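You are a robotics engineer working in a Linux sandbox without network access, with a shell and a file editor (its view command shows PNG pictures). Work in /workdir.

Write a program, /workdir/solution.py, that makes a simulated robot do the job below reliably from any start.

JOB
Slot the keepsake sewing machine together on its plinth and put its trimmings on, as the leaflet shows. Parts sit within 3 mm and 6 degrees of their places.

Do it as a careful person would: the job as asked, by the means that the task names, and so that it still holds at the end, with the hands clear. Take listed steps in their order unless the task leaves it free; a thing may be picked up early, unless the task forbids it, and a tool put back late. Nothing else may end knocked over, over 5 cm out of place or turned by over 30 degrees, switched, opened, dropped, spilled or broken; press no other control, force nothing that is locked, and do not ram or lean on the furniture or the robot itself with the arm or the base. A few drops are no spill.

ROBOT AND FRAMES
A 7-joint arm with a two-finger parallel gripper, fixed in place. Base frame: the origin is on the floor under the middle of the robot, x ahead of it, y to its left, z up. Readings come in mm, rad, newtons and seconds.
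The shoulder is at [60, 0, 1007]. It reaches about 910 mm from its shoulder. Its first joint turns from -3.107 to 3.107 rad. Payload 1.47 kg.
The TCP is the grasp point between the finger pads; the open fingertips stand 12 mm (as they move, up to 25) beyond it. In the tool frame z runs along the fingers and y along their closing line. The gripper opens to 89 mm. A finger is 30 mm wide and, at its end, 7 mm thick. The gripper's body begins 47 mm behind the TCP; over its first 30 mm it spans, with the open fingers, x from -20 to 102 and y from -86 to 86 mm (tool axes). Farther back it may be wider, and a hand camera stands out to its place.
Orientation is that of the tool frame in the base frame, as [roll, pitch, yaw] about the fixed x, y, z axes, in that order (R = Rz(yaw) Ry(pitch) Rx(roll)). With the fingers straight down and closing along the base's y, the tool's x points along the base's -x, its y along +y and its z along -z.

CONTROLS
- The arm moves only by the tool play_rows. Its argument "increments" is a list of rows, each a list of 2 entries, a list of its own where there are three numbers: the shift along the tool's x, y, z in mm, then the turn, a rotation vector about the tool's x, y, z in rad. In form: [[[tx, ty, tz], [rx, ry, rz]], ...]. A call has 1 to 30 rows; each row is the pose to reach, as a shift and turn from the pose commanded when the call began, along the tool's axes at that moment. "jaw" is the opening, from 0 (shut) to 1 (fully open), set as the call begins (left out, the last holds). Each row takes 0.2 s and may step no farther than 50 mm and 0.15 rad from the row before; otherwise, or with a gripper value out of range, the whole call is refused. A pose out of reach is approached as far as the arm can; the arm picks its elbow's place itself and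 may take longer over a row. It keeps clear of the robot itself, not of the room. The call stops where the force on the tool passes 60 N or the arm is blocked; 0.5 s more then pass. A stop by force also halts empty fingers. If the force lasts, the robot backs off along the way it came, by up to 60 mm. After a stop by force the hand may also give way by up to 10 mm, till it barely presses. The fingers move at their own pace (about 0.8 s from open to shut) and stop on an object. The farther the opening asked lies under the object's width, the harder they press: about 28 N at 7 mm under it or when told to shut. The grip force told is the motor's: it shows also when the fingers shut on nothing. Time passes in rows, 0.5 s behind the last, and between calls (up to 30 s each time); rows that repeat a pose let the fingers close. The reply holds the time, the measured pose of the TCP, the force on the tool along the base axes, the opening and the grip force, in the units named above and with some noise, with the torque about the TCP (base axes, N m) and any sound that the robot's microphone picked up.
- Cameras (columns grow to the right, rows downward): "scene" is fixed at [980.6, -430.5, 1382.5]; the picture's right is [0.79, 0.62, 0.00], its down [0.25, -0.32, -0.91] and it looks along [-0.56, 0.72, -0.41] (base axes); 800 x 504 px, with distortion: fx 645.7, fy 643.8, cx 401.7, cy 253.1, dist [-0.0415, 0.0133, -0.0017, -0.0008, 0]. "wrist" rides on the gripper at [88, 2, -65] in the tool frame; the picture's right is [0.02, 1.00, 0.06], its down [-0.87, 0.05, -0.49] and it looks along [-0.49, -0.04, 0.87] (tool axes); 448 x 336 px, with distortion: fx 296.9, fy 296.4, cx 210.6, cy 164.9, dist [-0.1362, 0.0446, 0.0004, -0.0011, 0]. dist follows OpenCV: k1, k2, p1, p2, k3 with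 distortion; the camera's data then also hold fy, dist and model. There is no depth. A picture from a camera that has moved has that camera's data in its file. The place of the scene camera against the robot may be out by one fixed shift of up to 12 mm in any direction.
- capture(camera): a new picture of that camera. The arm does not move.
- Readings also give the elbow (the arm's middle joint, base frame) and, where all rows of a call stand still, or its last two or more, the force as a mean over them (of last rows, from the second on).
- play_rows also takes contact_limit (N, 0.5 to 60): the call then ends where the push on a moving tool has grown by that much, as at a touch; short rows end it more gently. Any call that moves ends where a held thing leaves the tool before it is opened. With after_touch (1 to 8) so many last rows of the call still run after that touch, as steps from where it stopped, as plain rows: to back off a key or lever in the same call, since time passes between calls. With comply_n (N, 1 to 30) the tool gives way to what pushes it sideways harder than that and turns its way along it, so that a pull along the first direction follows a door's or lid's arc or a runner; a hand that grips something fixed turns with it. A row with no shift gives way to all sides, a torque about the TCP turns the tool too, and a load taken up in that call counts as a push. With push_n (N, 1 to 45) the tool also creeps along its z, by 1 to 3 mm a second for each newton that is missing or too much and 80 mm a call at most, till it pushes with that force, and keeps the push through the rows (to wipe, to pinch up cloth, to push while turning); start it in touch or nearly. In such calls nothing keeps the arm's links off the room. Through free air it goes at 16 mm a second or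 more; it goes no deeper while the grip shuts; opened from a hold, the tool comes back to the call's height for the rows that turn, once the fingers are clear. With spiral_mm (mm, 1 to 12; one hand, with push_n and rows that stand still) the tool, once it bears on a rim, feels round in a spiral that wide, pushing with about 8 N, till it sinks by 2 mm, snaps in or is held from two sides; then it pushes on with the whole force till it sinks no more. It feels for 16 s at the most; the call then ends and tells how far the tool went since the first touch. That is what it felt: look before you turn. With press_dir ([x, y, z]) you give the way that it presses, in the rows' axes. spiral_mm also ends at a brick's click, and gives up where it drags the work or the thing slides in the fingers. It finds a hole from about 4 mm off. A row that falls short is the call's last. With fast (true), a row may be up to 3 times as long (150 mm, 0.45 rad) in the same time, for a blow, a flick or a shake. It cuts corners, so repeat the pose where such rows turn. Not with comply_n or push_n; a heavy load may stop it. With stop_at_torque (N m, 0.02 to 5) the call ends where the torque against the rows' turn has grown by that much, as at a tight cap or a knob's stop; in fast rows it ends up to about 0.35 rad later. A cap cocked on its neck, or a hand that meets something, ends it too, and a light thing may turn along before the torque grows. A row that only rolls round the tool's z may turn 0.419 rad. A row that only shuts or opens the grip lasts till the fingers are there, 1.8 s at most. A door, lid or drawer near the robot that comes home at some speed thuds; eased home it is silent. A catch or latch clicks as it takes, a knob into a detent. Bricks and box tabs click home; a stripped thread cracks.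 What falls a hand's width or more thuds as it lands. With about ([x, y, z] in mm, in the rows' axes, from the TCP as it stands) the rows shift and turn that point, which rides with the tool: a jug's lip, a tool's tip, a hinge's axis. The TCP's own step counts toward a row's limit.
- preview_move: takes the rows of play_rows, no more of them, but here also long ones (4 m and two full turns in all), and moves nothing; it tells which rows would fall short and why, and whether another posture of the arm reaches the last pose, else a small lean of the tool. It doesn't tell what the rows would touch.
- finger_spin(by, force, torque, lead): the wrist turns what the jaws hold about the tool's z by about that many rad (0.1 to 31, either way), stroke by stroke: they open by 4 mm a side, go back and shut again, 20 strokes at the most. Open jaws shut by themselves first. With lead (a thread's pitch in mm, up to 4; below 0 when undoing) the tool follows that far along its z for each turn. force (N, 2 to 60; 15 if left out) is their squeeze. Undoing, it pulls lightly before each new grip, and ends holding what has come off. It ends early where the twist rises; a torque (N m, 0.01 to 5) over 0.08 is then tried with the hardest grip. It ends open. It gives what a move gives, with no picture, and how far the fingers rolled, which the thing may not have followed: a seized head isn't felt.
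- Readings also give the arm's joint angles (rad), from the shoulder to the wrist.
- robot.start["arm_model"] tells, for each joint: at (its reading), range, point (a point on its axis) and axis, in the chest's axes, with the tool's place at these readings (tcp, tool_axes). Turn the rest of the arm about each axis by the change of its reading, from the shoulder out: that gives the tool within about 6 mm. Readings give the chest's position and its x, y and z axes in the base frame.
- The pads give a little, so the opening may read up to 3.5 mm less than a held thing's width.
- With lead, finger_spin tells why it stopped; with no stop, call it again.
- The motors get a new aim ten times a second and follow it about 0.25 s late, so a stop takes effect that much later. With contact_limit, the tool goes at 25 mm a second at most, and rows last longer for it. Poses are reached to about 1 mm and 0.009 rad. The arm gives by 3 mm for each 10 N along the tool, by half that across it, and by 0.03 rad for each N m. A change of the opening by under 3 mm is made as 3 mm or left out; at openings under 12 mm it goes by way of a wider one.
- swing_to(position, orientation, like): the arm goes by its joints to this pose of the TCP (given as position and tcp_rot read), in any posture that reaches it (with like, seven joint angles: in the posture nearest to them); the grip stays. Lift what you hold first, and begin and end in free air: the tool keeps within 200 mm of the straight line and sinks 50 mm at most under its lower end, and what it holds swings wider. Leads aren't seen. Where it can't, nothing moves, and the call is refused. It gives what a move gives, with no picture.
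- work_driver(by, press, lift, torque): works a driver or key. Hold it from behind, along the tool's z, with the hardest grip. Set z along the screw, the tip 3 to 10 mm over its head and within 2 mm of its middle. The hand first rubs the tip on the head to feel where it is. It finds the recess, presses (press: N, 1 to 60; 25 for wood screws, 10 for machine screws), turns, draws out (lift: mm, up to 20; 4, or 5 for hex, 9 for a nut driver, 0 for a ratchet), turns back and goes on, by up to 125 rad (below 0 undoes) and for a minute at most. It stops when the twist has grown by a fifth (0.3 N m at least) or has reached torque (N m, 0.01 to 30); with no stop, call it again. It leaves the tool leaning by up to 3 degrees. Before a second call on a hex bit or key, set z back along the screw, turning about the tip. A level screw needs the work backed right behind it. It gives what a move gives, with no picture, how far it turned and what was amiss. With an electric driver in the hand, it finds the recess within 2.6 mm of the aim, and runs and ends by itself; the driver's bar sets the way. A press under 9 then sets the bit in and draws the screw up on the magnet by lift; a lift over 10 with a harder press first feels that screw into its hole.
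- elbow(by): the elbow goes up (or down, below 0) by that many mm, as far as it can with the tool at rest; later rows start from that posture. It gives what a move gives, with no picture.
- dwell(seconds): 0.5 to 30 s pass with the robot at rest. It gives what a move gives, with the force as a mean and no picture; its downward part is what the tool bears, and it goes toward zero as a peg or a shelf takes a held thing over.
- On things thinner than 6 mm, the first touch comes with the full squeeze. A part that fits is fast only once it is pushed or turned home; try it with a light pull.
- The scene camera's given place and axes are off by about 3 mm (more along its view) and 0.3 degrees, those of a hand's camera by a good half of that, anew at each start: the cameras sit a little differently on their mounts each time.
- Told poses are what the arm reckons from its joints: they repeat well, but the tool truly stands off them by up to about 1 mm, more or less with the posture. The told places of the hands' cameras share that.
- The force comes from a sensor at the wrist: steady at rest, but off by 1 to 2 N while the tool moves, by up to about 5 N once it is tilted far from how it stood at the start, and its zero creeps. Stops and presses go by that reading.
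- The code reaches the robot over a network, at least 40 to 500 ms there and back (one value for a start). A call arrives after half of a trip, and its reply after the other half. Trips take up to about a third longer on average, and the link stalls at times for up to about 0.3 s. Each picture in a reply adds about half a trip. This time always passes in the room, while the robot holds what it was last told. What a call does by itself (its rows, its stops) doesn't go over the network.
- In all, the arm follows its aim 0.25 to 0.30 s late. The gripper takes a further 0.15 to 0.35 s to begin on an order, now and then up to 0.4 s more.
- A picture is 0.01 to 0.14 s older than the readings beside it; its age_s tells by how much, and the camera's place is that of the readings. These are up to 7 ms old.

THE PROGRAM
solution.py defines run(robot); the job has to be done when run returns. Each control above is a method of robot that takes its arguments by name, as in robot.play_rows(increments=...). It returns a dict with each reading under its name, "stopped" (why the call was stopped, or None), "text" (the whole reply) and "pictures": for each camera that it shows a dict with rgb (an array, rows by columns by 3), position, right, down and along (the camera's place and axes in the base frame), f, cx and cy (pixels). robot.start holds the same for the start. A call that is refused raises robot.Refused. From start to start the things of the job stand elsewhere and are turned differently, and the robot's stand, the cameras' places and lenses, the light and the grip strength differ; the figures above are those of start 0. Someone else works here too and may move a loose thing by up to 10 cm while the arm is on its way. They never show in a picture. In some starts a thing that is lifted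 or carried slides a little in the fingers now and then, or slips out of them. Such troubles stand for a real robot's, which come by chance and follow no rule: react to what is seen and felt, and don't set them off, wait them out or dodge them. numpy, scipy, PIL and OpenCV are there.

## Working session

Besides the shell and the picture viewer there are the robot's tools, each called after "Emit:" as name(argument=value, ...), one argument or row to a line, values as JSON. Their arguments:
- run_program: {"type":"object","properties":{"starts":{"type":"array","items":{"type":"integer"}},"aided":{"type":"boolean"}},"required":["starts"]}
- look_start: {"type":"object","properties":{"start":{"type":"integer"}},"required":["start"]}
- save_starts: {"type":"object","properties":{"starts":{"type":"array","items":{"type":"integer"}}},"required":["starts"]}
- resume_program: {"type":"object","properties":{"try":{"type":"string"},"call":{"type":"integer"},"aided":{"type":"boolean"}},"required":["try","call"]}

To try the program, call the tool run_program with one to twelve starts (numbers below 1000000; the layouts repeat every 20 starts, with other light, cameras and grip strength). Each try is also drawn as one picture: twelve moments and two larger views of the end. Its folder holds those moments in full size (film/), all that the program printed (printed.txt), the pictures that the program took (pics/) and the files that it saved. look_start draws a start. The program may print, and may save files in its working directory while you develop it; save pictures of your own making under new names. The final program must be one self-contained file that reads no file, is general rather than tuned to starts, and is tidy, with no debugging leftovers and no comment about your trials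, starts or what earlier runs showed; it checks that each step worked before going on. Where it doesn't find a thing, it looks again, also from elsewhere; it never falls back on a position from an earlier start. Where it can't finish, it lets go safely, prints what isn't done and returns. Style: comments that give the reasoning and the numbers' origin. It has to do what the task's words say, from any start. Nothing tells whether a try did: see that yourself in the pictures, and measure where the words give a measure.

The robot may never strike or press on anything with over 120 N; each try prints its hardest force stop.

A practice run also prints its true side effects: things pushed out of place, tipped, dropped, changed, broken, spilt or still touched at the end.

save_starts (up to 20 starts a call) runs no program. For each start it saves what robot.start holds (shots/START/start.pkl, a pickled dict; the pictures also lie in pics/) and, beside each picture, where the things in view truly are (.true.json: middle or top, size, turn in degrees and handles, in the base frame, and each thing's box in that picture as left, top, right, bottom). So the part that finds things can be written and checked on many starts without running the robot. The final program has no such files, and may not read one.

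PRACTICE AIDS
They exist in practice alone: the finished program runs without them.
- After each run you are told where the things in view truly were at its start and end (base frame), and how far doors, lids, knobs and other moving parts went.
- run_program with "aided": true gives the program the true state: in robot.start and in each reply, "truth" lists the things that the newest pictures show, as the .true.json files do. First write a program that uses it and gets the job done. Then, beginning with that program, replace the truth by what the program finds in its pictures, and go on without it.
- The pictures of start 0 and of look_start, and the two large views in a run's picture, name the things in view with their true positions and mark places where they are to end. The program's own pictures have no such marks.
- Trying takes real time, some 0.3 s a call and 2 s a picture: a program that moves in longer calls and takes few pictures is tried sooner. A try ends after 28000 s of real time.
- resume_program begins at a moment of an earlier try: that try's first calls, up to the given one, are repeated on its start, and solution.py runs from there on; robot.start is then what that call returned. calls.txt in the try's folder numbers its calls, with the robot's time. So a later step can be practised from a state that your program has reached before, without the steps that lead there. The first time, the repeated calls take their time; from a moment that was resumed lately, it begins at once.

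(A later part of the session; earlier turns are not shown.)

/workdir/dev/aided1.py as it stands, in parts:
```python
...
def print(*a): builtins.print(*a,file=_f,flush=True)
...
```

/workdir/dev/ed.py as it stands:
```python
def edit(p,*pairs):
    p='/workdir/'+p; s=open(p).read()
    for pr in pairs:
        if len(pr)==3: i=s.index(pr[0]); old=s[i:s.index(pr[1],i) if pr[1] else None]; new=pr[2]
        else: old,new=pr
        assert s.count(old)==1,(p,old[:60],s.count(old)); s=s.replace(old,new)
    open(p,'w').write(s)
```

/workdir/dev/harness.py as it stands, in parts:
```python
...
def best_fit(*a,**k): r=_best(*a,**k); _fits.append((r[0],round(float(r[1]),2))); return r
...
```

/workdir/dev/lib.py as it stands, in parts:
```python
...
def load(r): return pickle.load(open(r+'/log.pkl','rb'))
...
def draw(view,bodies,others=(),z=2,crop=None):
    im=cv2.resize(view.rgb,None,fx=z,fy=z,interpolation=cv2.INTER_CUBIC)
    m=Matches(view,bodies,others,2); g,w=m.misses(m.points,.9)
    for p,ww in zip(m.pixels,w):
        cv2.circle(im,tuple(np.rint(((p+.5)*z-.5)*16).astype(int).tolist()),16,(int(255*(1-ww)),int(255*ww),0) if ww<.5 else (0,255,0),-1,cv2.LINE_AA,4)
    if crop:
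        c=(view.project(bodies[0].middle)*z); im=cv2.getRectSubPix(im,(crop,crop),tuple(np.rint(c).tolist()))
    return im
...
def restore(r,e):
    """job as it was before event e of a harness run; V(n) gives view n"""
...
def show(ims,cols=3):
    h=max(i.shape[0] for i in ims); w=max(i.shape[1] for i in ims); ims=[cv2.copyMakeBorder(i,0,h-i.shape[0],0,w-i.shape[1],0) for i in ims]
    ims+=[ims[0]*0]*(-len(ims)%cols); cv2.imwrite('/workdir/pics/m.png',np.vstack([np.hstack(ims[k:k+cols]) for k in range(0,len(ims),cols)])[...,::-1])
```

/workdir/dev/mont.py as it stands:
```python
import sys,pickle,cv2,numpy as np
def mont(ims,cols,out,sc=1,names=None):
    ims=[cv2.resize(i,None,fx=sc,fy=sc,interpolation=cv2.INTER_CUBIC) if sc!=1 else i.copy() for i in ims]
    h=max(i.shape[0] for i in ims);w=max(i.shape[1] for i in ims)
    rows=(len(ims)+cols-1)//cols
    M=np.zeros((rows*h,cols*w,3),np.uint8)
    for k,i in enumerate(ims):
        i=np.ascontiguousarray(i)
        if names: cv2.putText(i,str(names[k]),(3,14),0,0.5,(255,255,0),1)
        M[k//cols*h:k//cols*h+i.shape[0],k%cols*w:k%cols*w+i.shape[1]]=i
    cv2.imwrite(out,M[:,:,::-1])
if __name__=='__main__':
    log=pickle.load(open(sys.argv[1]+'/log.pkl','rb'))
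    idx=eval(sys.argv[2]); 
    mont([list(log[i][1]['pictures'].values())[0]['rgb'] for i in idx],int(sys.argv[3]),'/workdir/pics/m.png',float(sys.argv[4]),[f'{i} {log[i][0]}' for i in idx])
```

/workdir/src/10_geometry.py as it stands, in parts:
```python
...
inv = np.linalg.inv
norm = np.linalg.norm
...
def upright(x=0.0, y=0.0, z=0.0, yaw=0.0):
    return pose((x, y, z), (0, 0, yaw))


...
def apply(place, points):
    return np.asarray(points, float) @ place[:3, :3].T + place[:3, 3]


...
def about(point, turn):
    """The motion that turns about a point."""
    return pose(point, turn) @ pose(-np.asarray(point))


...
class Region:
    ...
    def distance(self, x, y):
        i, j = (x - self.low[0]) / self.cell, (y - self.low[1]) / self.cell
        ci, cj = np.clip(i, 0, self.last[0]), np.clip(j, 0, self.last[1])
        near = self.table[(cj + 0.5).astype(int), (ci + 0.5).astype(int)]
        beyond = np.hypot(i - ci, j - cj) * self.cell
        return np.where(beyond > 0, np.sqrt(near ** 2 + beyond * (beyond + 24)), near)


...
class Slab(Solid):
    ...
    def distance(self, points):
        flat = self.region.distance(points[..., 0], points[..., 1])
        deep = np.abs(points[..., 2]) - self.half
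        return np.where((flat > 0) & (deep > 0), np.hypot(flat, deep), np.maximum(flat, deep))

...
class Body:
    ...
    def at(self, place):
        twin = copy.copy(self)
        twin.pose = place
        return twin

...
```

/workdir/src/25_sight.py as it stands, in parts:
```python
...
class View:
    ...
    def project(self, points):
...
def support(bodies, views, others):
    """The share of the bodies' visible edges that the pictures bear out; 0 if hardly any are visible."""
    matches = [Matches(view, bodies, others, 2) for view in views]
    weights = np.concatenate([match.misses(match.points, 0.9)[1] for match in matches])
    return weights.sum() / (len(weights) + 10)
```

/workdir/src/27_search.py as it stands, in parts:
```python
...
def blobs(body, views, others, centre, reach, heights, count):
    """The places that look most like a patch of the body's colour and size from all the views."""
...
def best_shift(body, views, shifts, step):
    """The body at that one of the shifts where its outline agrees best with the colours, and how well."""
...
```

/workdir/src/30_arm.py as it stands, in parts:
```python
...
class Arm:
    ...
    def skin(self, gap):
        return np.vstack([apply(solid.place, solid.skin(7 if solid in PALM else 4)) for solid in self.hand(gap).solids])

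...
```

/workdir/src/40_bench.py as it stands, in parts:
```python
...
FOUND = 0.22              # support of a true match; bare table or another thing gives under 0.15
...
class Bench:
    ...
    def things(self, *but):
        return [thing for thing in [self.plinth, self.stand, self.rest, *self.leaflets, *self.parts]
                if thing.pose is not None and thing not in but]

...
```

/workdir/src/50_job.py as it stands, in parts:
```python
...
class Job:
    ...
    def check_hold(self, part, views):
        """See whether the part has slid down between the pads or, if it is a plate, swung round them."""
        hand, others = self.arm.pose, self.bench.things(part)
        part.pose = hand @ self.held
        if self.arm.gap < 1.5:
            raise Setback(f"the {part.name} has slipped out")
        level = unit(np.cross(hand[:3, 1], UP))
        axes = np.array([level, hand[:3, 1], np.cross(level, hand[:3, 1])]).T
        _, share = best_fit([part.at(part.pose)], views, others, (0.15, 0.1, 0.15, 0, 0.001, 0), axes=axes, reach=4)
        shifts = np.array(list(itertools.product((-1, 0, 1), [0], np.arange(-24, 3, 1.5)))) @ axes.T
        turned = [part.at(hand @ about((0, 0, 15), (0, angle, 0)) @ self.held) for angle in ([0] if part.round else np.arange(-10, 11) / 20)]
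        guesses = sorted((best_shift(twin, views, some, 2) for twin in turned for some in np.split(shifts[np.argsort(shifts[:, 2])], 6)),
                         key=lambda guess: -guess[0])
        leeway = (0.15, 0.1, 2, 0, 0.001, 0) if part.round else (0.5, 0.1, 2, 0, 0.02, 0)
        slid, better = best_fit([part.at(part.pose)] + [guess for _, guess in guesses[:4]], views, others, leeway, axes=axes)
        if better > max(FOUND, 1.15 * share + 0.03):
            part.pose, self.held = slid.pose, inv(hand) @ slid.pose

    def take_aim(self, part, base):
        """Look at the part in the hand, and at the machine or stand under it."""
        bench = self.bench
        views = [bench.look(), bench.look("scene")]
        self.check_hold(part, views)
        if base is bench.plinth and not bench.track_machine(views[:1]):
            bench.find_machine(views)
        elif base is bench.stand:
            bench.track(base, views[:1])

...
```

```bash
cd /workdir; cat src/10_geometry.py | sed -n 1,60p; echo ...; sed -n '/^class Body/,$p' src/10_geometry.py; cat dev/hold1.py dev/hold2.py; cat dev/harness.py
```

```text
"""Assemble the keepsake sewing machine in the order of its leaflet.

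The kit is modelled from measured outlines.  Its parts are found by matching
those models to the camera pictures, grips are chosen by their clearance, and
each part is pressed home by feel and then looked at.  Lengths are in mm,
angles in rad, forces in N; poses are 4 x 4 matrices in the base frame.
"""
import copy
import itertools
from collections import namedtuple
from contextlib import suppress
from functools import lru_cache

import cv2
import numpy as np
from scipy import ndimage
from scipy.spatial.transform import Rotation

# ---------------------------------------------------------------------- poses

UP = np.array([0.0, 0.0, 1.0])
inv = np.linalg.inv
norm = np.linalg.norm


def pose(shift=(0, 0, 0), turn=(0, 0, 0)):
    """Pose from a shift and a rotation vector."""
    result = np.eye(4)
    result[:3, :3] = Rotation.from_rotvec(turn).as_matrix()
    result[:3, 3] = shift
    return result


def upright(x=0.0, y=0.0, z=0.0, yaw=0.0):
    return pose((x, y, z), (0, 0, yaw))


def raised(place, height):
    return upright(z=height) @ place


def apply(place, points):
    return np.asarray(points, float) @ place[:3, :3].T + place[:3, 3]


def turn_of(place):
    return Rotation.from_matrix(place[:3, :3]).as_rotvec()


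def yaw_of(place):
    """Heading of the x axis; taken with the y axis so that a pitch leaves it alone."""
    x, y = place[1::-1, 1] * (1, -1) * np.sign(place[2, 2] or 1) + 1e-3 * place[:2, 0]
    return np.arctan2(y, x)


def tilt_of(place):
    return np.arccos(np.clip(place[2, 2], -1, 1))


def about(point, turn):
...
class Body:
    """A thing made of solids, with its pose (None while unknown) and the scale of its model."""

    def __init__(self, name, solids, place=None, scale=1.0, colour=None):
        self.name, self.solids, self.pose, self.scale, self.colour = name, solids, place, scale, colour
        self.round = isinstance(solids[0], Turned)
        corners = np.vstack([apply(solid.place, solid.corners) for solid in solids])
        self.low, self.high = corners.min(axis=0), corners.max(axis=0)

    def at(self, place):
        twin = copy.copy(self)
        twin.pose = place
        return twin

    def point(self, model_points):
        return apply(self.pose, self.scale * np.asarray(model_points, float))

    def frame(self, x, y, z, yaw=0.0):
        return self.pose @ upright(x * self.scale, y * self.scale, z * self.scale, yaw)

    @property
    def middle(self):
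        return self.point((self.low + self.high) / 2)

    @property
    def radius(self):
        return self.scale * norm(self.high - self.low) / 2

    @property
    def lowest(self):
        return self.skin()[:, 2].min()

    def placed(self):
        """Each solid with the map from its own frame to the base frame."""
        scaled = self.pose * (self.scale, self.scale, self.scale, 1)
        return [(solid, scaled @ solid.place) for solid in self.solids]

    def skin(self, spacing=3):
        return np.vstack([apply(place, solid.skin(spacing)) for solid, place in self.placed()])

    def distance(self, points):
        return self.scale * np.min([solid.distance(apply(inv(place), points)) for solid, place in self.placed()], axis=0)

    def surrounds(self, points, margin):
        """Which points lie within the body's box, grown by the margin."""
        local = (points - self.middle) @ self.pose[:3, :3]
        return np.all(np.abs(local) < self.scale * (self.high - self.low) / 2 + margin, axis=1)

    def overlap(self, others):
        """The share of this body's bulk that lies within other bodies."""
        points = self.point(list(itertools.product(*np.linspace(self.low, self.high, 11)[1:-1].T)))
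        points = points[self.distance(points) < 0]
        near = [other for other in others if norm(other.middle - self.middle) < other.radius + self.radius]
        return np.any([other.distance(points) < 0 for other in near], axis=0).mean()

    def hides(self, points, eye, margin):
        hidden = np.zeros(len(points), bool)
        near = norm(np.cross(unit(points - eye), self.middle - eye), axis=1) < self.radius + margin
        if near.any():
            for solid, place in self.placed():
                back = inv(place)
                hidden[near] |= solid.hides(apply(back, points[near]), apply(back, eye), margin)
        return hidden
import lib
from lib import *
_bf=best_fit; fits=[]
def bf(*a,**k): r=_bf(*a,**k); fits.append(r); return r
lib.best_fit=bf; out=[]
for r in sorted(glob.glob('/workdir/runs/01[45]_*'))[int(sys.argv[1])::2]:
    r=r.split('/')[-1]; E=pickle.load(open('/workdir/runs/'+r+'/events.pkl','rb')); k=0
    for e,ev in enumerate(E):
        if ev['tag']=='pick': k=0
        if ev['tag']!='check_hold': continue
        k+=1
        if k>1 or (r,e) in (('014_start52',25),('014_start58',33),('014_start56',21)): continue
        job,b,V,ev,log=restore(r,e); p=b.parts[ev['args'][0]]; vs=[V(n) for n in ev['args'][1]]; H=b.arm.pose; true=H@job.held
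        for d,a in ((0,0),(3,0),(6,0.04),(14,0)):
            job.held=inv(H)@raised(H@about((0,0,15),(0,0 if p.round else a,0))@inv(H)@true,d); fits.clear(); job.check_hold(p,vs)
            out.append((r,e,p.name,d,fits[0][1],fits[1][1],(fits[1][0].pose-true)[:3,3],(p.pose-true)[:3,3],np.degrees(tilt_of(fits[1][0].pose))))
pickle.dump(out,open('/tmp/hold%s.pkl'%sys.argv[1],'wb'))
from lib import *
O=sum((pickle.load(open('/tmp/hold%d.pkl'%i,'rb')) for i in (0,1)),[])
for d in (0,3,6,14):
    R=[o for o in O if o[3]==d]; bad=[o for o in R if norm(o[7][:2])>1.6 or abs(o[7][2])>2.5]
    print('d',d,len(R),'bad',len(bad),'share pct',np.percentile([o[4] for o in R],[0,5,50,95,100]),'better',np.percentile([o[5] for o in R],[0,5,50]))
    for o in bad[:8]: print('   ',o[0][-10:],o[1],o[2],'%.2f %.2f'%o[4:6],o[6].round(1),o[7].round(1),'%.0f'%o[8])

# ===== development harness (not part of the final program) =====
import pickle, time, traceback, types
_f=open('dbg.txt','w'); _log=[]; _truth={}; _t0=time.time(); _run=run; _job=[]; _events=[]
np.set_printoptions(precision=2,suppress=True,linewidth=200)
def dbg(*a): print(*a,file=_f,flush=True)
_KEY={'side':'machine side','yellow spool':'yellow mini','purple spool':'purple mini','rest':'grey rest','leaflet':'keepsake'}
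class _Robot:
    def __init__(s,r): s.r=r; s.start=r.start; s.Refused=r.Refused; s.last=r.start; _log.append(('start',r.start))
    def __getattr__(s,n):
        def call(**k):
            rep=getattr(s.r,n)(**k)
            if n=='capture': _log.append(('p%d'%len(_log),{**s.last,**rep})); _moved(rep)
            else:
                s.last=rep
                odd=[l for l in rep['text'].split('\n') if l.startswith(('heard','out of reach'))]
                if n=='swing_to' or odd or rep['stopped'] and 'as was asked' not in rep['stopped']: dbg('     !',n,odd,rep['stopped'],'z=%.0f'%rep['position'][2])
            return rep
        return call
def _moved(rep):
    for t in rep.get('truth',[]):
        n=t['name']
        if 'side' in n or _cur and _KEY.get(_cur[0],_cur[0]) in n: _truth[n]=t['centre']; continue
        if n in _truth and norm(np.subtract(_truth[n],t['centre']))>2.5: dbg('     TRUTH moved',n,np.subtract(t['centre'],_truth[n]),'tilt',t['tilt']); _truth[n]=t['centre']
        _truth.setdefault(n,t['centre'])
_cur=[]
def _err(b,back=1):
    ts=[t for _,r in _log[-back:] for t in r.get('truth',[]) if _KEY.get(b.name,b.name) in t['name']]
    if b.pose is None: return 'NONE'
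    if not ts: return '@%s t%.0f'%(b.middle.round(),np.degrees(tilt_of(b.pose)))
    t=min(ts[::-1],key=lambda t:norm(t['centre']-b.middle)); return 'err%s t%.0f/%d'%((b.middle-t['centre']).round(1),np.degrees(tilt_of(b.pose)),t['tilt'])
def _snap(tag,**k):
    b=_job[0].bench
    _events.append(dict(tag=tag,n=len(_log),level=b.level,scale=b.plinth.scale,fix={n:c.fix for n,c in b.cameras.items()},held=_job[0].held,state={k:v for k,v in b.arm.state.items() if k!='pictures'},
        poses=[t.pose for t in [b.plinth,b.stand,b.rest]+b.parts],leaflets=[(l.pose,l.scale) for l in b.leaflets],paper=b.cameras['wrist'].paper,rest=b.rest.scale,bare=b.bare and (b.bare[0][0,0],np.packbits(b.bare[1])) if tag in ('transfer','hunt') else None,built=[b.parts.index(p) for p in b.machine[1:]],**k))
def _wrap(cls,name,after=None):
    old=getattr(cls,name)
    def new(s,*a,**k):
        b=_job[0].bench; t=time.time()
        _snap(name,args=[b.parts.index(x) if isinstance(x,Part) and x in b.parts else [v.n for v in x] if isinstance(x,list) and x and isinstance(x[0],View) else tuple(x) if isinstance(x,Grip) else x if isinstance(x,np.ndarray) else None for x in a])
        e=len(_events)-1; r=old(s,*a,**k)
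        if after: dbg('  [e%d p%d] %s'%(e,len(_log)-1,name),*after(s,r,*a),*(['(%.0fs)'%(time.time()-t)] if time.time()-t>8 else []))
        return r
    setattr(cls,name,new)
_view=Bench.view
def _v(s,*a): v=_view(s,*a); v.n=len(_log)-1; return v
Bench.view=_v
_sup=[]; _support=support; _best=best_fit; _fits=[]
def support(*a): r=_support(*a); _sup.append(round(float(r),2)); return r
def best_fit(*a,**k): r=_best(*a,**k); _fits.append((r[0],round(float(r[1]),2))); return r
def _rel(a,b): d=b@inv(a); return np.r_[(b-a)[:3,3],np.degrees(turn_of(d))].round(1)
_wrap(Bench,'survey',lambda s,r:['level %.1f scale %.3f'%(s.level,s.plinth.scale),[f[1] for f in _fits if f[1]>.2],_err(s.leaflets[0],99)]+['\n      %s %s'%(b.name,_err(b,99)) for b in [s.plinth,s.stand,s.rest]+s.parts])
_wrap(Bench,'track',lambda s,r,t,v:[t.name,r,_fits[-1][1],_err(t,len(v))])
_wrap(Bench,'track_machine',lambda s,r,v:[r,_sup[-1],_rel(_events[-1]['poses'][0],s.plinth.pose)[[0,1,2,5]],_err(s.plinth,len(v))])
_wrap(Bench,'find_machine',lambda s,r,v:[_fits[-1][1],_err(s.plinth,len(v))])
_wrap(Bench,'hunt',lambda s,r,p,near,v:[p.name,_err(p,3)])
_wrap(Bench,'identify',lambda s,r,p,v,c:[p.name,c.round(),'%.2f'%r[1],[f[1] for f in _fits[-4:]],r[0] and _err(r[0],3)])
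_wrap(Bench,'take_stock',lambda s,r:['lost:']+[t.name for t in [s.stand,s.rest]+s.parts if t.pose is None])
_wrap(Planner,'transfer',lambda s,r,t,*a:[s.part.name,'->',t.base.name]+([None] if r is None else ['cost %.1f w%.0f open%d lean %.2f room %.1f'%(r[0].cost,r[0].width,r[0].opening,np.pi-tilt_of(r[1]@r[0].pose),s.room(r[1]@r[0].pose,r[0].opening))]))
_wrap(Job,'pick',lambda s,r,p,g:['gap',s.arm.gap])
_wrap(Job,'check_hold',lambda s,r,p,v:['SLID' if _events[-1]['held'] is not s.held else '',[f[1] for f in _fits[-2:]],_rel(_events[-1]['held'],inv(s.arm.pose)@_fits[-1][0].pose)[[0,1,2,4]],_err(p,len(v))])
_wrap(Job,'sits',lambda s,r,p,v:[r,_fits[-1][1],_rel(p.pose,_fits[-1][0].pose),_err(p,len(v))])
_feel=Arm.feel; _fl=[]
def _f2(s,t,way,force):
    r=_feel(s,t,way,force); _fl.append((round(float(r)-4,1),np.round(s.state['ft_force']).astype(int).tolist()))
    if force!=10 and r>1.2: dbg('     feel',force,'short %.1f'%r,s.state['ft_force'])
    return r
Arm.feel=_f2
_press=Job.press
def _p2(s,home,*a):
    _fl.clear(); r=_press(s,home,*a); dbg('     press %.1f'%r,*_fl); return r
Job.press=_p2
_fit=Job.fit
def _fit2(s,p): _cur[:]=[p.name]; dbg('==',p.name,'t=%.0f real=%.0f'%(s.arm.state['time_s'],time.time()-_t0),np.round(s.arm.state['joint angles'],1)); return _fit(s,p)
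Job.fit=_fit2
def _sb(s,*a): Exception.__init__(s,*a); dbg('  SETBACK',*a)
Setback.__init__=_sb
_init=Job.__init__
def _i(s,r): _job.append(s); _init(s,r)
Job.__init__=_i
def run(robot):
    r=_Robot(robot)
    try:
        _run(r)
        b=_job[0].bench; dbg('END t=%.0f real=%.0f built %d'%(b.arm.state['time_s'],time.time()-_t0,len(b.machine)-1))
    except Exception: dbg('CRASH',traceback.format_exc()); raise
    finally: pickle.dump(_log,open('log.pkl','wb')); pickle.dump(_events,open('events.pkl','wb'))
```

```bash
cd /workdir/dev; ls -la /tmp/hold*.pkl; cat > hold3.py <<'E'
from lib import *
O=sum((pickle.load(open('/tmp/hold%d.pkl'%i,'rb')) for i in (0,1)),[])
names=sorted(set(o[2] for o in O))
for n in names:
    print(n)
    for d in (0,3,6,14):
        R=[o for o in O if o[3]==d and o[2]==n]
        g=np.array([o[5]-o[4] for o in R]); e=np.array([o[6] for o in R])
        print('   d',d,len(R),'gain',np.percentile(g,[0,25,50,100]).round(2),'best err z',np.percentile(e[:,2],[0,50,100]).round(1),'xy',norm(e[:,:2],axis=1).max().round(1),'tilt',round(max(o[8] for o in R),1))
E
python hold3.py
```

```text
-rw-r--r-- 1 agent agent 36354 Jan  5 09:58 /tmp/hold0.pkl
-rw-r--r-- 1 agent agent 37843 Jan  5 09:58 /tmp/hold1.pkl
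hand wheel
   d 0 10 gain [0.   0.01 0.01 0.05] best err z [-0.2  0.4  1.2] xy 2.6 tilt 8.2
   d 3 10 gain [0.   0.02 0.03 0.07] best err z [-0.4  0.4  1.3] xy 1.5 tilt 5.3
   d 6 10 gain [-0.01  0.05  0.06  0.16] best err z [-0.4  0.4  4.9] xy 1.4 tilt 4.3
   d 14 10 gain [0.04 0.09 0.1  0.27] best err z [-0.4  0.3 11.6] xy 1.3 tilt 5.5
head plate
   d 0 11 gain [0.   0.01 0.02 0.03] best err z [-0.4  0.3  1.1] xy 1.1 tilt 2.9
   d 3 11 gain [0.02 0.04 0.06 0.09] best err z [-0.4  0.5  1.1] xy 1.1 tilt 3.0
   d 6 11 gain [0.03 0.06 0.07 0.12] best err z [-0.3  0.5  2.7] xy 1.2 tilt 3.2
   d 14 11 gain [0.   0.11 0.14 0.23] best err z [-0.8  0.2 13.6] xy 1.1 tilt 3.4
heart sign
   d 0 9 gain [0.   0.   0.01 0.12] best err z [-0.3  0.5  1.1] xy 1.1 tilt 1.9
   d 3 9 gain [0.04 0.07 0.13 0.6 ] best err z [-0.2  0.6  1.1] xy 1.2 tilt 1.9
   d 6 9 gain [0.52 0.54 0.57 0.69] best err z [-0.2  0.7  1.3] xy 1.4 tilt 2.1
   d 14 9 gain [0.23 0.64 0.68 0.72] best err z [-0.2  1.1  2.7] xy 1.8 tilt 11.6
pincushion
   d 0 9 gain [-0.    0.    0.    0.02] best err z [-1.  -0.3  0.6] xy 1.1 tilt 0.4
   d 3 9 gain [0.12 0.34 0.37 0.44] best err z [-1.   0.1  0.6] xy 1.0 tilt 0.4
   d 6 9 gain [0.28 0.38 0.39 0.47] best err z [-1.   0.1  0.6] xy 1.1 tilt 0.4
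   d 14 9 gain [0.34 0.4  0.4  0.49] best err z [-1.3 -0.   0.6] xy 1.0 tilt 0.4
purple spool
   d 0 10 gain [-0.   -0.    0.    0.02] best err z [-0.2  0.1  1.1] xy 0.9 tilt 0.4
   d 3 10 gain [0.04 0.32 0.35 0.4 ] best err z [-0.1  0.3  1.1] xy 1.0 tilt 0.4
   d 6 10 gain [0.29 0.33 0.37 0.46] best err z [-1.   0.5  1.1] xy 1.0 tilt 0.4
   d 14 10 gain [0.3  0.35 0.38 0.44] best err z [-1.   0.2  1.8] xy 1.0 tilt 0.4
side
   d 0 21 gain [-0.    0.    0.01  0.07] best err z [-0.4  0.4  1. ] xy 1.5 tilt 1.3
   d 3 21 gain [0.02 0.04 0.06 0.25] best err z [-0.4  0.5  1. ] xy 1.5 tilt 1.3
   d 6 21 gain [0.06 0.08 0.12 0.43] best err z [-0.5  0.4  1.1] xy 1.4 tilt 1.3
   d 14 21 gain [0.1  0.17 0.2  0.54] best err z [-0.4  0.4  1.5] xy 2.4 tilt 2.8
spool deck
   d 0 11 gain [-0.    0.    0.01  0.04] best err z [-1.4 -0.7  0.3] xy 1.2 tilt 1.0
   d 3 11 gain [0.1  0.17 0.3  0.42] best err z [-1.3 -0.5  0.3] xy 1.2 tilt 1.0
   d 6 11 gain [0.32 0.4  0.4  0.47] best err z [-1.4 -0.6  0.3] xy 1.2 tilt 1.2
   d 14 11 gain [0.34 0.42 0.42 0.48] best err z [-1.3 -0.7  0.3] xy 1.2 tilt 1.0
thimble
   d 0 10 gain [-0.01  0.    0.    0.01] best err z [-0.4 -0.1  0.3] xy 1.0 tilt 0.4
   d 3 10 gain [0.18 0.22 0.26 0.39] best err z [-0.9  0.2  0.8] xy 1.0 tilt 0.4
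   d 6 10 gain [0.27 0.3  0.33 0.47] best err z [-1.5 -0.4  0.8] xy 1.0 tilt 0.4
   d 14 10 gain [0.25 0.28 0.33 0.44] best err z [-1.6 -0.1  1.1] xy 1.0 tilt 0.4
yellow spool
   d 0 11 gain [-0.    0.    0.01  0.07] best err z [-1.3 -0.7  0.6] xy 1.2 tilt 0.4
   d 3 11 gain [0.33 0.35 0.38 0.46] best err z [-1.3 -0.5  0.6] xy 1.2 tilt 0.4
   d 6 11 gain [0.3  0.37 0.38 0.48] best err z [-1.1 -0.4  0.6] xy 1.1 tilt 0.4
   d 14 11 gain [0.35 0.37 0.39 0.44] best err z [-1.3 -0.3  1. ] xy 1.2 tilt 0.4
```

```bash
cd /workdir/dev; cat > e1.py <<'E'
from ed import edit
edit('src/50_job.py',
("        shifts = np.array(list(itertools.product((-1, 0, 1), [0], np.arange(-24, 3, 1.5))))","    def take_aim",
'''        stretches = np.split(np.array([(x, 0, z) for z in np.arange(-24, 3, 1.5) for x in (-1, 0, 1)]) @ axes.T, 6)
        # A plate is edge on to the hand's camera, so its slide gains little support.  More is asked of a swing,
        # and the more the smaller the part, since its few edges can fit by chance.
        slide = [0], (0.15, 0.1, 2, 0, 0.001, 0), 0.02
        swing = np.arange(-10, 11) / 20, (0.5, 0.1, 2, 0, 0.02, 0), 2.5 / part.radius
        for angles, leeway, gain in [slide] if part.round else [slide, swing]:
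            turned = [part.at(hand @ about((0, 0, 15), (0, angle, 0)) @ self.held) for angle in angles]
            guesses = sorted((best_shift(twin, views, shifts, 2) for twin in turned for shifts in stretches), key=lambda guess: -guess[0])
            moved, better = best_fit([part.at(part.pose)] + [guess for _, guess in guesses[:4]], views, others, leeway, axes=axes)
            if better > max(FOUND, share + gain) and norm((moved.pose - part.pose)[:3, 3]) > 1.8:
                share, part.pose, self.held = better, moved.pose, inv(hand) @ moved.pose

'''))
E
cat ed.py; python e1.py; sed -n '/def check_hold/,/def bring/p' ../src/50_job.py
sed -i 's/fits\[1\]\[1\],(fits\[1\]\[0\].pose-true)/fits[-1][1],(fits[-1][0].pose-true)/; s/tilt_of(fits\[1\]\[0\].pose)/tilt_of(p.pose)/' hold1.py; time (python hold1.py 0 & python hold1.py 1; wait); python hold2.py
```

```text
def edit(p,*pairs):
    p='/workdir/'+p; s=open(p).read()
    for pr in pairs:
        if len(pr)==3: i=s.index(pr[0]); old=s[i:s.index(pr[1],i) if pr[1] else None]; new=pr[2]
        else: old,new=pr
        assert s.count(old)==1,(p,old[:60],s.count(old)); s=s.replace(old,new)
    open(p,'w').write(s)
    def check_hold(self, part, views):
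        """See whether the part has slid down between the pads or, if it is a plate, swung round them."""
        hand, others = self.arm.pose, self.bench.things(part)
        part.pose = hand @ self.held
        if self.arm.gap < 1.5:
            raise Setback(f"the {part.name} has slipped out")
        level = unit(np.cross(hand[:3, 1], UP))
        axes = np.array([level, hand[:3, 1], np.cross(level, hand[:3, 1])]).T
        _, share = best_fit([part.at(part.pose)], views, others, (0.15, 0.1, 0.15, 0, 0.001, 0), axes=axes, reach=4)
        stretches = np.split(np.array([(x, 0, z) for z in np.arange(-24, 3, 1.5) for x in (-1, 0, 1)]) @ axes.T, 6)
        # A plate is edge on to the hand's camera, so its slide gains little support.  More is asked of a swing,
        # and the more the smaller the part, since its few edges can fit by chance.
        slide = [0], (0.15, 0.1, 2, 0, 0.001, 0), 0.02
        swing = np.arange(-10, 11) / 20, (0.5, 0.1, 2, 0, 0.02, 0), 2.5 / part.radius
        for angles, leeway, gain in [slide] if part.round else [slide, swing]:
            turned = [part.at(hand @ about((0, 0, 15), (0, angle, 0)) @ self.held) for angle in angles]
            guesses = sorted((best_shift(twin, views, shifts, 2) for twin in turned for shifts in stretches), key=lambda guess: -guess[0])
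            moved, better = best_fit([part.at(part.pose)] + [guess for _, guess in guesses[:4]], views, others, leeway, axes=axes)
            if better > max(FOUND, share + gain) and norm((moved.pose - part.pose)[:3, 3]) > 1.8:
                share, part.pose, self.held = better, moved.pose, inv(hand) @ moved.pose

    def take_aim(self, part, base):
        """Look at the part in the hand, and at the machine or stand under it."""
        bench = self.bench
        views = [bench.look(), bench.look("scene")]
        self.check_hold(part, views)
        if base is bench.plinth and not bench.track_machine(views[:1]):
            bench.find_machine(views)
        elif base is bench.stand:
            bench.track(base, views[:1])

    def bring(self, part, grip, target):
d 0 102 bad 0 share pct [0.26 0.32 0.42 0.65 0.75] better [0.28 0.32 0.42]
d 3 102 bad 5 share pct [0.02 0.04 0.26 0.51 0.72] better [0.28 0.32 0.42]
    15_start70 13 side 0.26 0.28 [-0.1  0.3  0.6] [ 0. -0.  3.] 0
    14_start48 48 hand wheel 0.34 0.35 [0.5 0.4 0.5] [-0. -0.  3.] 0
    14_start52 43 hand wheel 0.41 0.42 [ 0.1 -0.3 -0.3] [-0.  0.  3.] 0
    15_start49 35 hand wheel 0.32 0.32 [-1.2  0.7  0.6] [-0. -0.  3.] 0
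    15_start77 35 hand wheel 0.33 0.35 [0.6 0.5 0.4] [0. 0. 3.] 0
d 6 102 bad 7 share pct [0.02 0.02 0.1  0.41 0.46] better [0.28 0.32 0.42]
    15_start60 13 side 0.23 0.42 [ 1.4 -0.1  0.8] [2.9 0.1 1.3] 2
    15_start70 4 side 0.22 0.30 [-0.1  0.6  0.3] [ 2.7 -0.8  0.7] 2
    15_start70 13 side 0.22 0.28 [0.1 0.2 0.7] [ 1.7 -0.7  0.1] 2
    14_start52 4 side 0.27 0.46 [0.2 0.2 0. ] [1.5 0.7 0.8] 3
    14_start52 43 hand wheel 0.44 0.43 [ 0.5 -1.3  4.9] [ 0.5 -1.1  6. ] 2
    15_start49 15 side 0.34 0.43 [-0.4 -0.8  1. ] [-2.1 -3.2  1.2] 3
    15_start77 4 side 0.25 0.42 [-0.2  0.1  0.4] [-1.2  1.2  1.4] 2
d 14 102 bad 1 share pct [0.01 0.01 0.07 0.38 0.4 ] better [0.28 0.32 0.42]
    14_start52 43 hand wheel 0.40 0.45 [-0.3  0.5  4.7] [-0.5  0.9  6. ] 0
real	2m8.749s
user	4m6.236s
sys	0m2.083s
```

```bash
cd /workdir/dev; cat > e1.py <<'E'
from ed import edit
edit('src/50_job.py',
("        for angles, leeway, gain in [slide]","    def take_aim",
'''        for angles, leeway, gain in [slide] if part.round else [slide, swing]:
            turned = [part.at(hand @ about((0, 0, 15), (0, angle, 0)) @ inv(hand) @ part.pose) for angle in angles]
            guesses = sorted((best_shift(twin, views, shifts, 2) for twin in turned for shifts in stretches), key=lambda guess: -guess[0])
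            moved, better = best_fit([part.at(part.pose)] + [guess for _, guess in guesses[:4]], views, others, leeway, axes=axes)
            if better > max(FOUND, share + gain) and norm((moved.pose - part.pose)[:3, 3]) > 1.8:
                share, self.held = better - gain, inv(hand) @ moved.pose
        part.pose = hand @ self.held

'''))
E
python e1.py; time (python hold1.py 0 & python hold1.py 1; wait); python hold2.py
```

```text
d 0 102 bad 0 share pct [0.26 0.32 0.42 0.65 0.75] better [0.28 0.32 0.42]
d 3 102 bad 5 share pct [0.02 0.04 0.26 0.51 0.72] better [0.28 0.32 0.42]
    15_start70 13 side 0.26 0.28 [-0.1  0.3  0.6] [ 0. -0.  3.] 0
    14_start48 48 hand wheel 0.34 0.35 [0.5 0.4 0.5] [-0. -0.  3.] 0
    14_start52 43 hand wheel 0.41 0.42 [ 0.1 -0.3 -0.3] [-0.  0.  3.] 0
    15_start49 35 hand wheel 0.32 0.32 [-1.2  0.7  0.6] [-0. -0.  3.] 0
    15_start77 35 hand wheel 0.33 0.35 [0.6 0.5 0.4] [0. 0. 3.] 0
d 6 102 bad 1 share pct [0.02 0.02 0.1  0.41 0.46] better [0.28 0.32 0.42]
    14_start52 43 hand wheel 0.44 0.43 [ 0.5 -1.3  4.9] [ 0.5 -1.1  6. ] 2
d 14 102 bad 1 share pct [0.01 0.01 0.07 0.38 0.4 ] better [0.25 0.32 0.42]
    14_start52 43 hand wheel 0.40 0.44 [-0.1 -0.1 11.6] [-0.5  0.9  6. ] 0
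real	2m12.983s
user	4m12.975s
sys	0m1.907s
```

```bash
cd /workdir/dev; cat lib.py | head -70; grep -n "e8[0-9] " ../runs/015_start77/dbg.txt
```

```text
"""exec the src files into one namespace for offline work"""
import pickle,glob,sys,time,json,os
sys.path.insert(0,'/workdir/dev')
from mont import mont
for _p in sorted(glob.glob('/workdir/src/*.py')): exec(compile(open(_p).read(),_p,'exec'))
np.set_printoptions(precision=2,suppress=True,linewidth=170)
RUNS=sorted(glob.glob('/workdir/runs/009_*'))+['/workdir/runs/008_start%d'%i for i in (20,24,29)]
def load(r): return pickle.load(open(r+'/log.pkl','rb'))
MODELS={'plinth':PLINTH,'machine side':SIDE,'head plate':HEAD_PLATE,'hand wheel':WHEEL,'heart sign':SIGN,'spool deck':DECK,'yellow mini':KINDS['yellow spool'].solids,'purple mini':KINDS['purple spool'].solids,'pincushion':PINCUSHION,'thimble':THIMBLE,'parts stand':STAND,'grey rest':REST}
def tb(t,name,solids,s,flip=0):
    b=Body(name,solids,None,s); b.pose=upright(*t['centre'],np.radians(t['yaw'])+flip)@pose(-(b.low+b.high)/2*s); b.tilt=t['tilt']; return b
def tscale(rep):
    g=lambda n:[t for t in rep['truth'] if n in t['name']]
    return (g('plinth')[0]['size'][0]+g('plinth')[0]['size'][1]+g('machine side')[0]['size'][0]+g('machine side')[0]['size'][2])/(270+138+99)
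def tbodies(rep,s): return [tb(t,k,m,s) for t in rep['truth'] for k,m in MODELS.items() if k in t['name']]
class FakeRobot:
    def __init__(s,start): s.start=start
def mkviews(log):
    arm=Arm(FakeRobot(log[0][1])); D=dict(log)
    cams={'wrist':Camera(D['over1']['pictures']['wrist'],True),'scene':Camera(log[0][1]['pictures']['scene'],False)}
    cache={}
    def V(n):
        if n not in cache:
            rep=D[n]; arm.state=rep; k=list(rep['pictures'])[0]
            v=View(cams[k],rep['pictures'][k],arm.hand(round(arm.gap)).at(arm.pose)); v.rgb=rep['pictures'][k]['rgb']; v.rep=rep; v.name=n; cache[n]=v
        return cache[n]
    return arm,cams,V
def draw(view,bodies,others=(),z=2,crop=None):
    im=cv2.resize(view.rgb,None,fx=z,fy=z,interpolation=cv2.INTER_CUBIC)
    m=Matches(view,bodies,others,2); g,w=m.misses(m.points,.9)
    for p,ww in zip(m.pixels,w):
        cv2.circle(im,tuple(np.rint(((p+.5)*z-.5)*16).astype(int).tolist()),16,(int(255*(1-ww)),int(255*ww),0) if ww<.5 else (0,255,0),-1,cv2.LINE_AA,4)
    if crop:
        c=(view.project(bodies[0].middle)*z); im=cv2.getRectSubPix(im,(crop,crop),tuple(np.rint(c).tolist()))
    return im
def rel(a,b): d=inv(a)@b; return np.r_[d[:3,3],np.degrees(turn_of(d))]
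KEY={'plinth':'wood','machine side':'teal','head plate':'pink','hand wheel':'gold','heart sign':'red','spool deck':'cream','yellow mini':'yellow','purple mini':'purple','pincushion':'plush','thimble':'silver','parts stand':'grey','grey rest':'grey'}
def restore(r,e):
    """job as it was before event e of a harness run; V(n) gives view n"""
    r='/workdir/runs/'+r; log=load(r); ev=pickle.load(open(r+'/events.pkl','rb'))[e]
    job=Job(FakeRobot(log[0][1])); b=job.bench; b.level=ev['level']; job.held=ev['held']
    for t,p in zip([b.plinth,b.stand,b.rest]+b.parts,ev['poses']): t.pose=p; t.scale=ev['scale']
    for n,f in ev['fix'].items(): b.cameras[n].fix=f
    b.leaflets=[Body('leaflet',LEAFLET,*l) for l in ev.get('leaflets',[])]; b.rest.scale=ev.get('rest',.93)
    for c in b.cameras.values(): c.paper=ev.get('paper',PAPER)
    if ev.get('bare'): g=grid((0,0,0),480); b.bare=g-g[0,0]+ev['bare'][0],np.unpackbits(ev['bare'][1]).reshape(320,320)>0
    if 'leaflet' in ev and (T:=[t for _,r in log for t in r.get('truth',[]) if 'leaflet' in t['name']]):
        T=T[0]; b.leaflets=[Body('leaflet',LEAFLET,upright(*T['centre'][:2],ev['level'],np.radians(T['yaw']))@upright(0,-T['size'][1]/2),T['size'][0]/420)]
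    b.machine+=[b.parts[i] for i in ev['built']]; b.arm.state=ev['state']
    def V(n):
        rep=log[n][1]; old=b.arm.state; b.arm.state=rep; k=list(rep['pictures'])[0]
        v=b.view(k,rep['pictures'][k]); v.rgb=rep['pictures'][k]['rgb']; v.rep=rep; b.arm.state=old; return v
    return job,b,V,ev,log
def show(ims,cols=3):
    h=max(i.shape[0] for i in ims); w=max(i.shape[1] for i in ims); ims=[cv2.copyMakeBorder(i,0,h-i.shape[0],0,w-i.shape[1],0) for i in ims]
    ims+=[ims[0]*0]*(-len(ims)%cols); cv2.imwrite('/workdir/pics/m.png',np.vstack([np.hstack(ims[k:k+cols]) for k in range(0,len(ims),cols)])[...,::-1])
127:  [e80 p77] track rest True 0.62 err[ 0.3 -0.4 -0.8] t0/0
129:  [e82 p80] identify thimble [ 14. 838. 754.] 0.00 [0.0, 0.11, 0.19, 0.25] @[442. 518. 764.] t0
131:  [e83 p83] identify thimble [449. 516. 754.] 0.04 [0.04, 0.0, 0.25, 0.36] err[ 7.2 20.5 -1. ] t0/0
132:  [e84 p86] identify thimble [201. 861. 743.] 0.28 [0.0, 0.28, 0.19, 0.27] @[200. 861. 745.] t93
133:  [e85 p89] identify thimble [324. 933. 755.] 0.00 [0.0, 0.32, 0.32, 0.33] @[442. 518. 764.] t0
134:  [e86 p92] identify thimble [-18. 633. 743.] 0.08 [0.0, 0.08, 0.07, 0.14] @[ 51. 704. 746.] t95
135:  [e87 p95] identify thimble [-18. 894. 743.] 0.00 [0.0, 0.12, 0.11, 0.19] @[442. 518. 764.] t0
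136:  [e81 p95] hunt thimble @[200. 861. 747.] t90 (95s)
137:  [e88 p95] transfer thimble -> plinth None
138:  [e89 p95] transfer thimble -> table None
```

```bash
cd /workdir/dev; cat > th1.py <<'E'
from lib import *
job,b,V,ev,log=restore('015_start77',83); p=b.parts[7]
T=[t for t in log[83][1]['truth'] if 'thimble' in t['name']][0]; print(T)
true=p.at(upright(*T['centre'])@upright(z=-10.5*p.scale))
ims=[draw(V(n),[true],b.things(p),4,300) for n in (81,82,83)]
ims+=[cv2.getRectSubPix(cv2.resize(V(n).rgb,None,fx=4,fy=4,interpolation=cv2.INTER_CUBIC),(300,300),tuple((V(n).project(true.middle)*4).tolist())) for n in (81,82,83)]
ims+=[cv2.getRectSubPix(cv2.resize(V(n).rgb,None,fx=4,fy=4,interpolation=cv2.INTER_CUBIC),(300,300),tuple((V(n).project(np.array([200,861,745.]))*4).tolist())) for n in (84,85,86)]
show(ims,3)
print([support([true],[V(n)],b.things(p)) for n in (81,82,83)])
print([apply(inv(l.pose),[200,861,745.]) for l in b.leaflets])
E
python th1.py
```

```text
{'name': 'silver thimble', 'centre': [434.0, 502.0, 765.0], 'size': [18.0, 18.0, 21.0], 'yaw': 117.0, 'tilt': 0, 'foot_top_z': [755.0, 776.0]}
[np.float64(0.31104248665069895), np.float64(0.2665659070745125), np.float64(0.3194101714921087)]
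[array([-307.97,   34.52,    6.64]), array([284.86,  49.59,   6.64])]
```

View /workdir/pics/m.png

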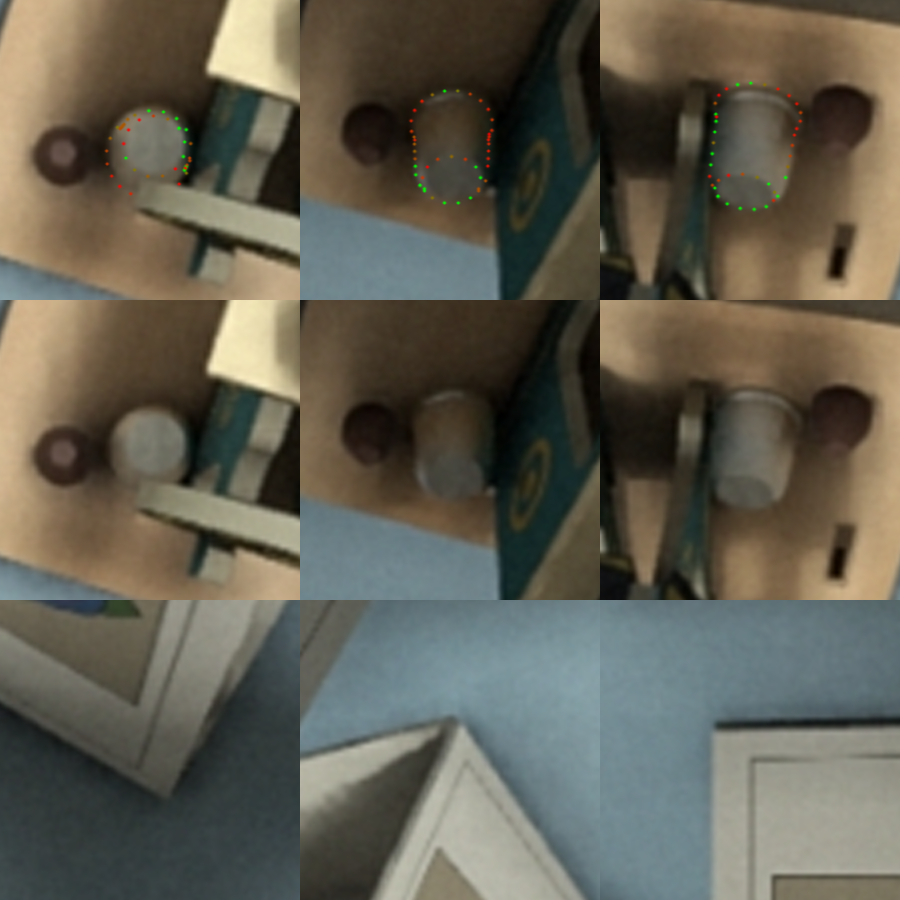

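```bash
cd /workdir/dev; cat > th2.py <<'E'
from lib import *
job,b,V,ev,log=restore('015_start77',83); p=b.parts[7]
vs=[V(n) for n in (81,82,83)]; c=np.array([449,516,754.]); T=np.array([434,502,765.])
sp=blobs(p,vs,b.things(p),c,100,b.level+np.arange(5,130,8),30)
for s in sp: print((s-T).round(), '%.1f'%min(o.distance(s[None])[0] for o in b.things(p)))
job,b,V,ev,log=restore('015_start77',81)
im=np.dstack([b.bare[1]*200]*3).astype(np.uint8); 
for t in b.things():
    q=np.rint((t.skin(6)-b.bare[0][0,0])[:,:2]/3).astype(int); q=q[(q>=0).all(1)&(q<320).all(1)]; im[q[:,1],q[:,0]]=(255,0,0)
q=np.rint((np.array([200,861,0])-b.bare[0][0,0])[:2]/3).astype(int); cv2.circle(im,tuple(q.tolist()),3,(0,255,0))
show([cv2.resize(im,None,fx=2.5,fy=2.5,interpolation=0)[::-1]],1)
E
python th2.py
```

```text
[-85.  85.  -6.] 5.3
[20. 85. -6.] 2.2
[-1.  1.  2.] 10.4
[-40. 112.  66.] 45.1
[-16. 112.  74.] 33.5
[-28. 112.  98.] 49.3
[113. -65.  34.] 41.2
[-85. -29.  58.] 38.9
[11. 67. 74.] 47.2
[ 92. -86.  34.] 25.0
[-85. -50.  50.] 47.7
[-76.  34.  98.] 61.2
[41. 46. 42.] 32.4
[  5. -86.  50.] 16.5
[-85. -29.  34.] 41.4
[65. 10. 98.] 57.2
[80.  4. 58.] 41.9
[113. -23.  42.] 34.7
[113.  19.  90.] 21.9
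[-61.  61.  74.] 66.0
[-31. -11.  90.] 8.0
[86. 79. 98.] 0.1
[-85. -11.  98.] 46.9
[113. -74.  74.] 47.3
[-85. -86.  34.] 74.8
[ 71. -86.  26.] 5.1
[-64.  -5.  98.] 33.1
[-16. -41.  82.] 7.2
[-37.  43.  42.] 37.3
[-7. 28. 82.] 22.0
```

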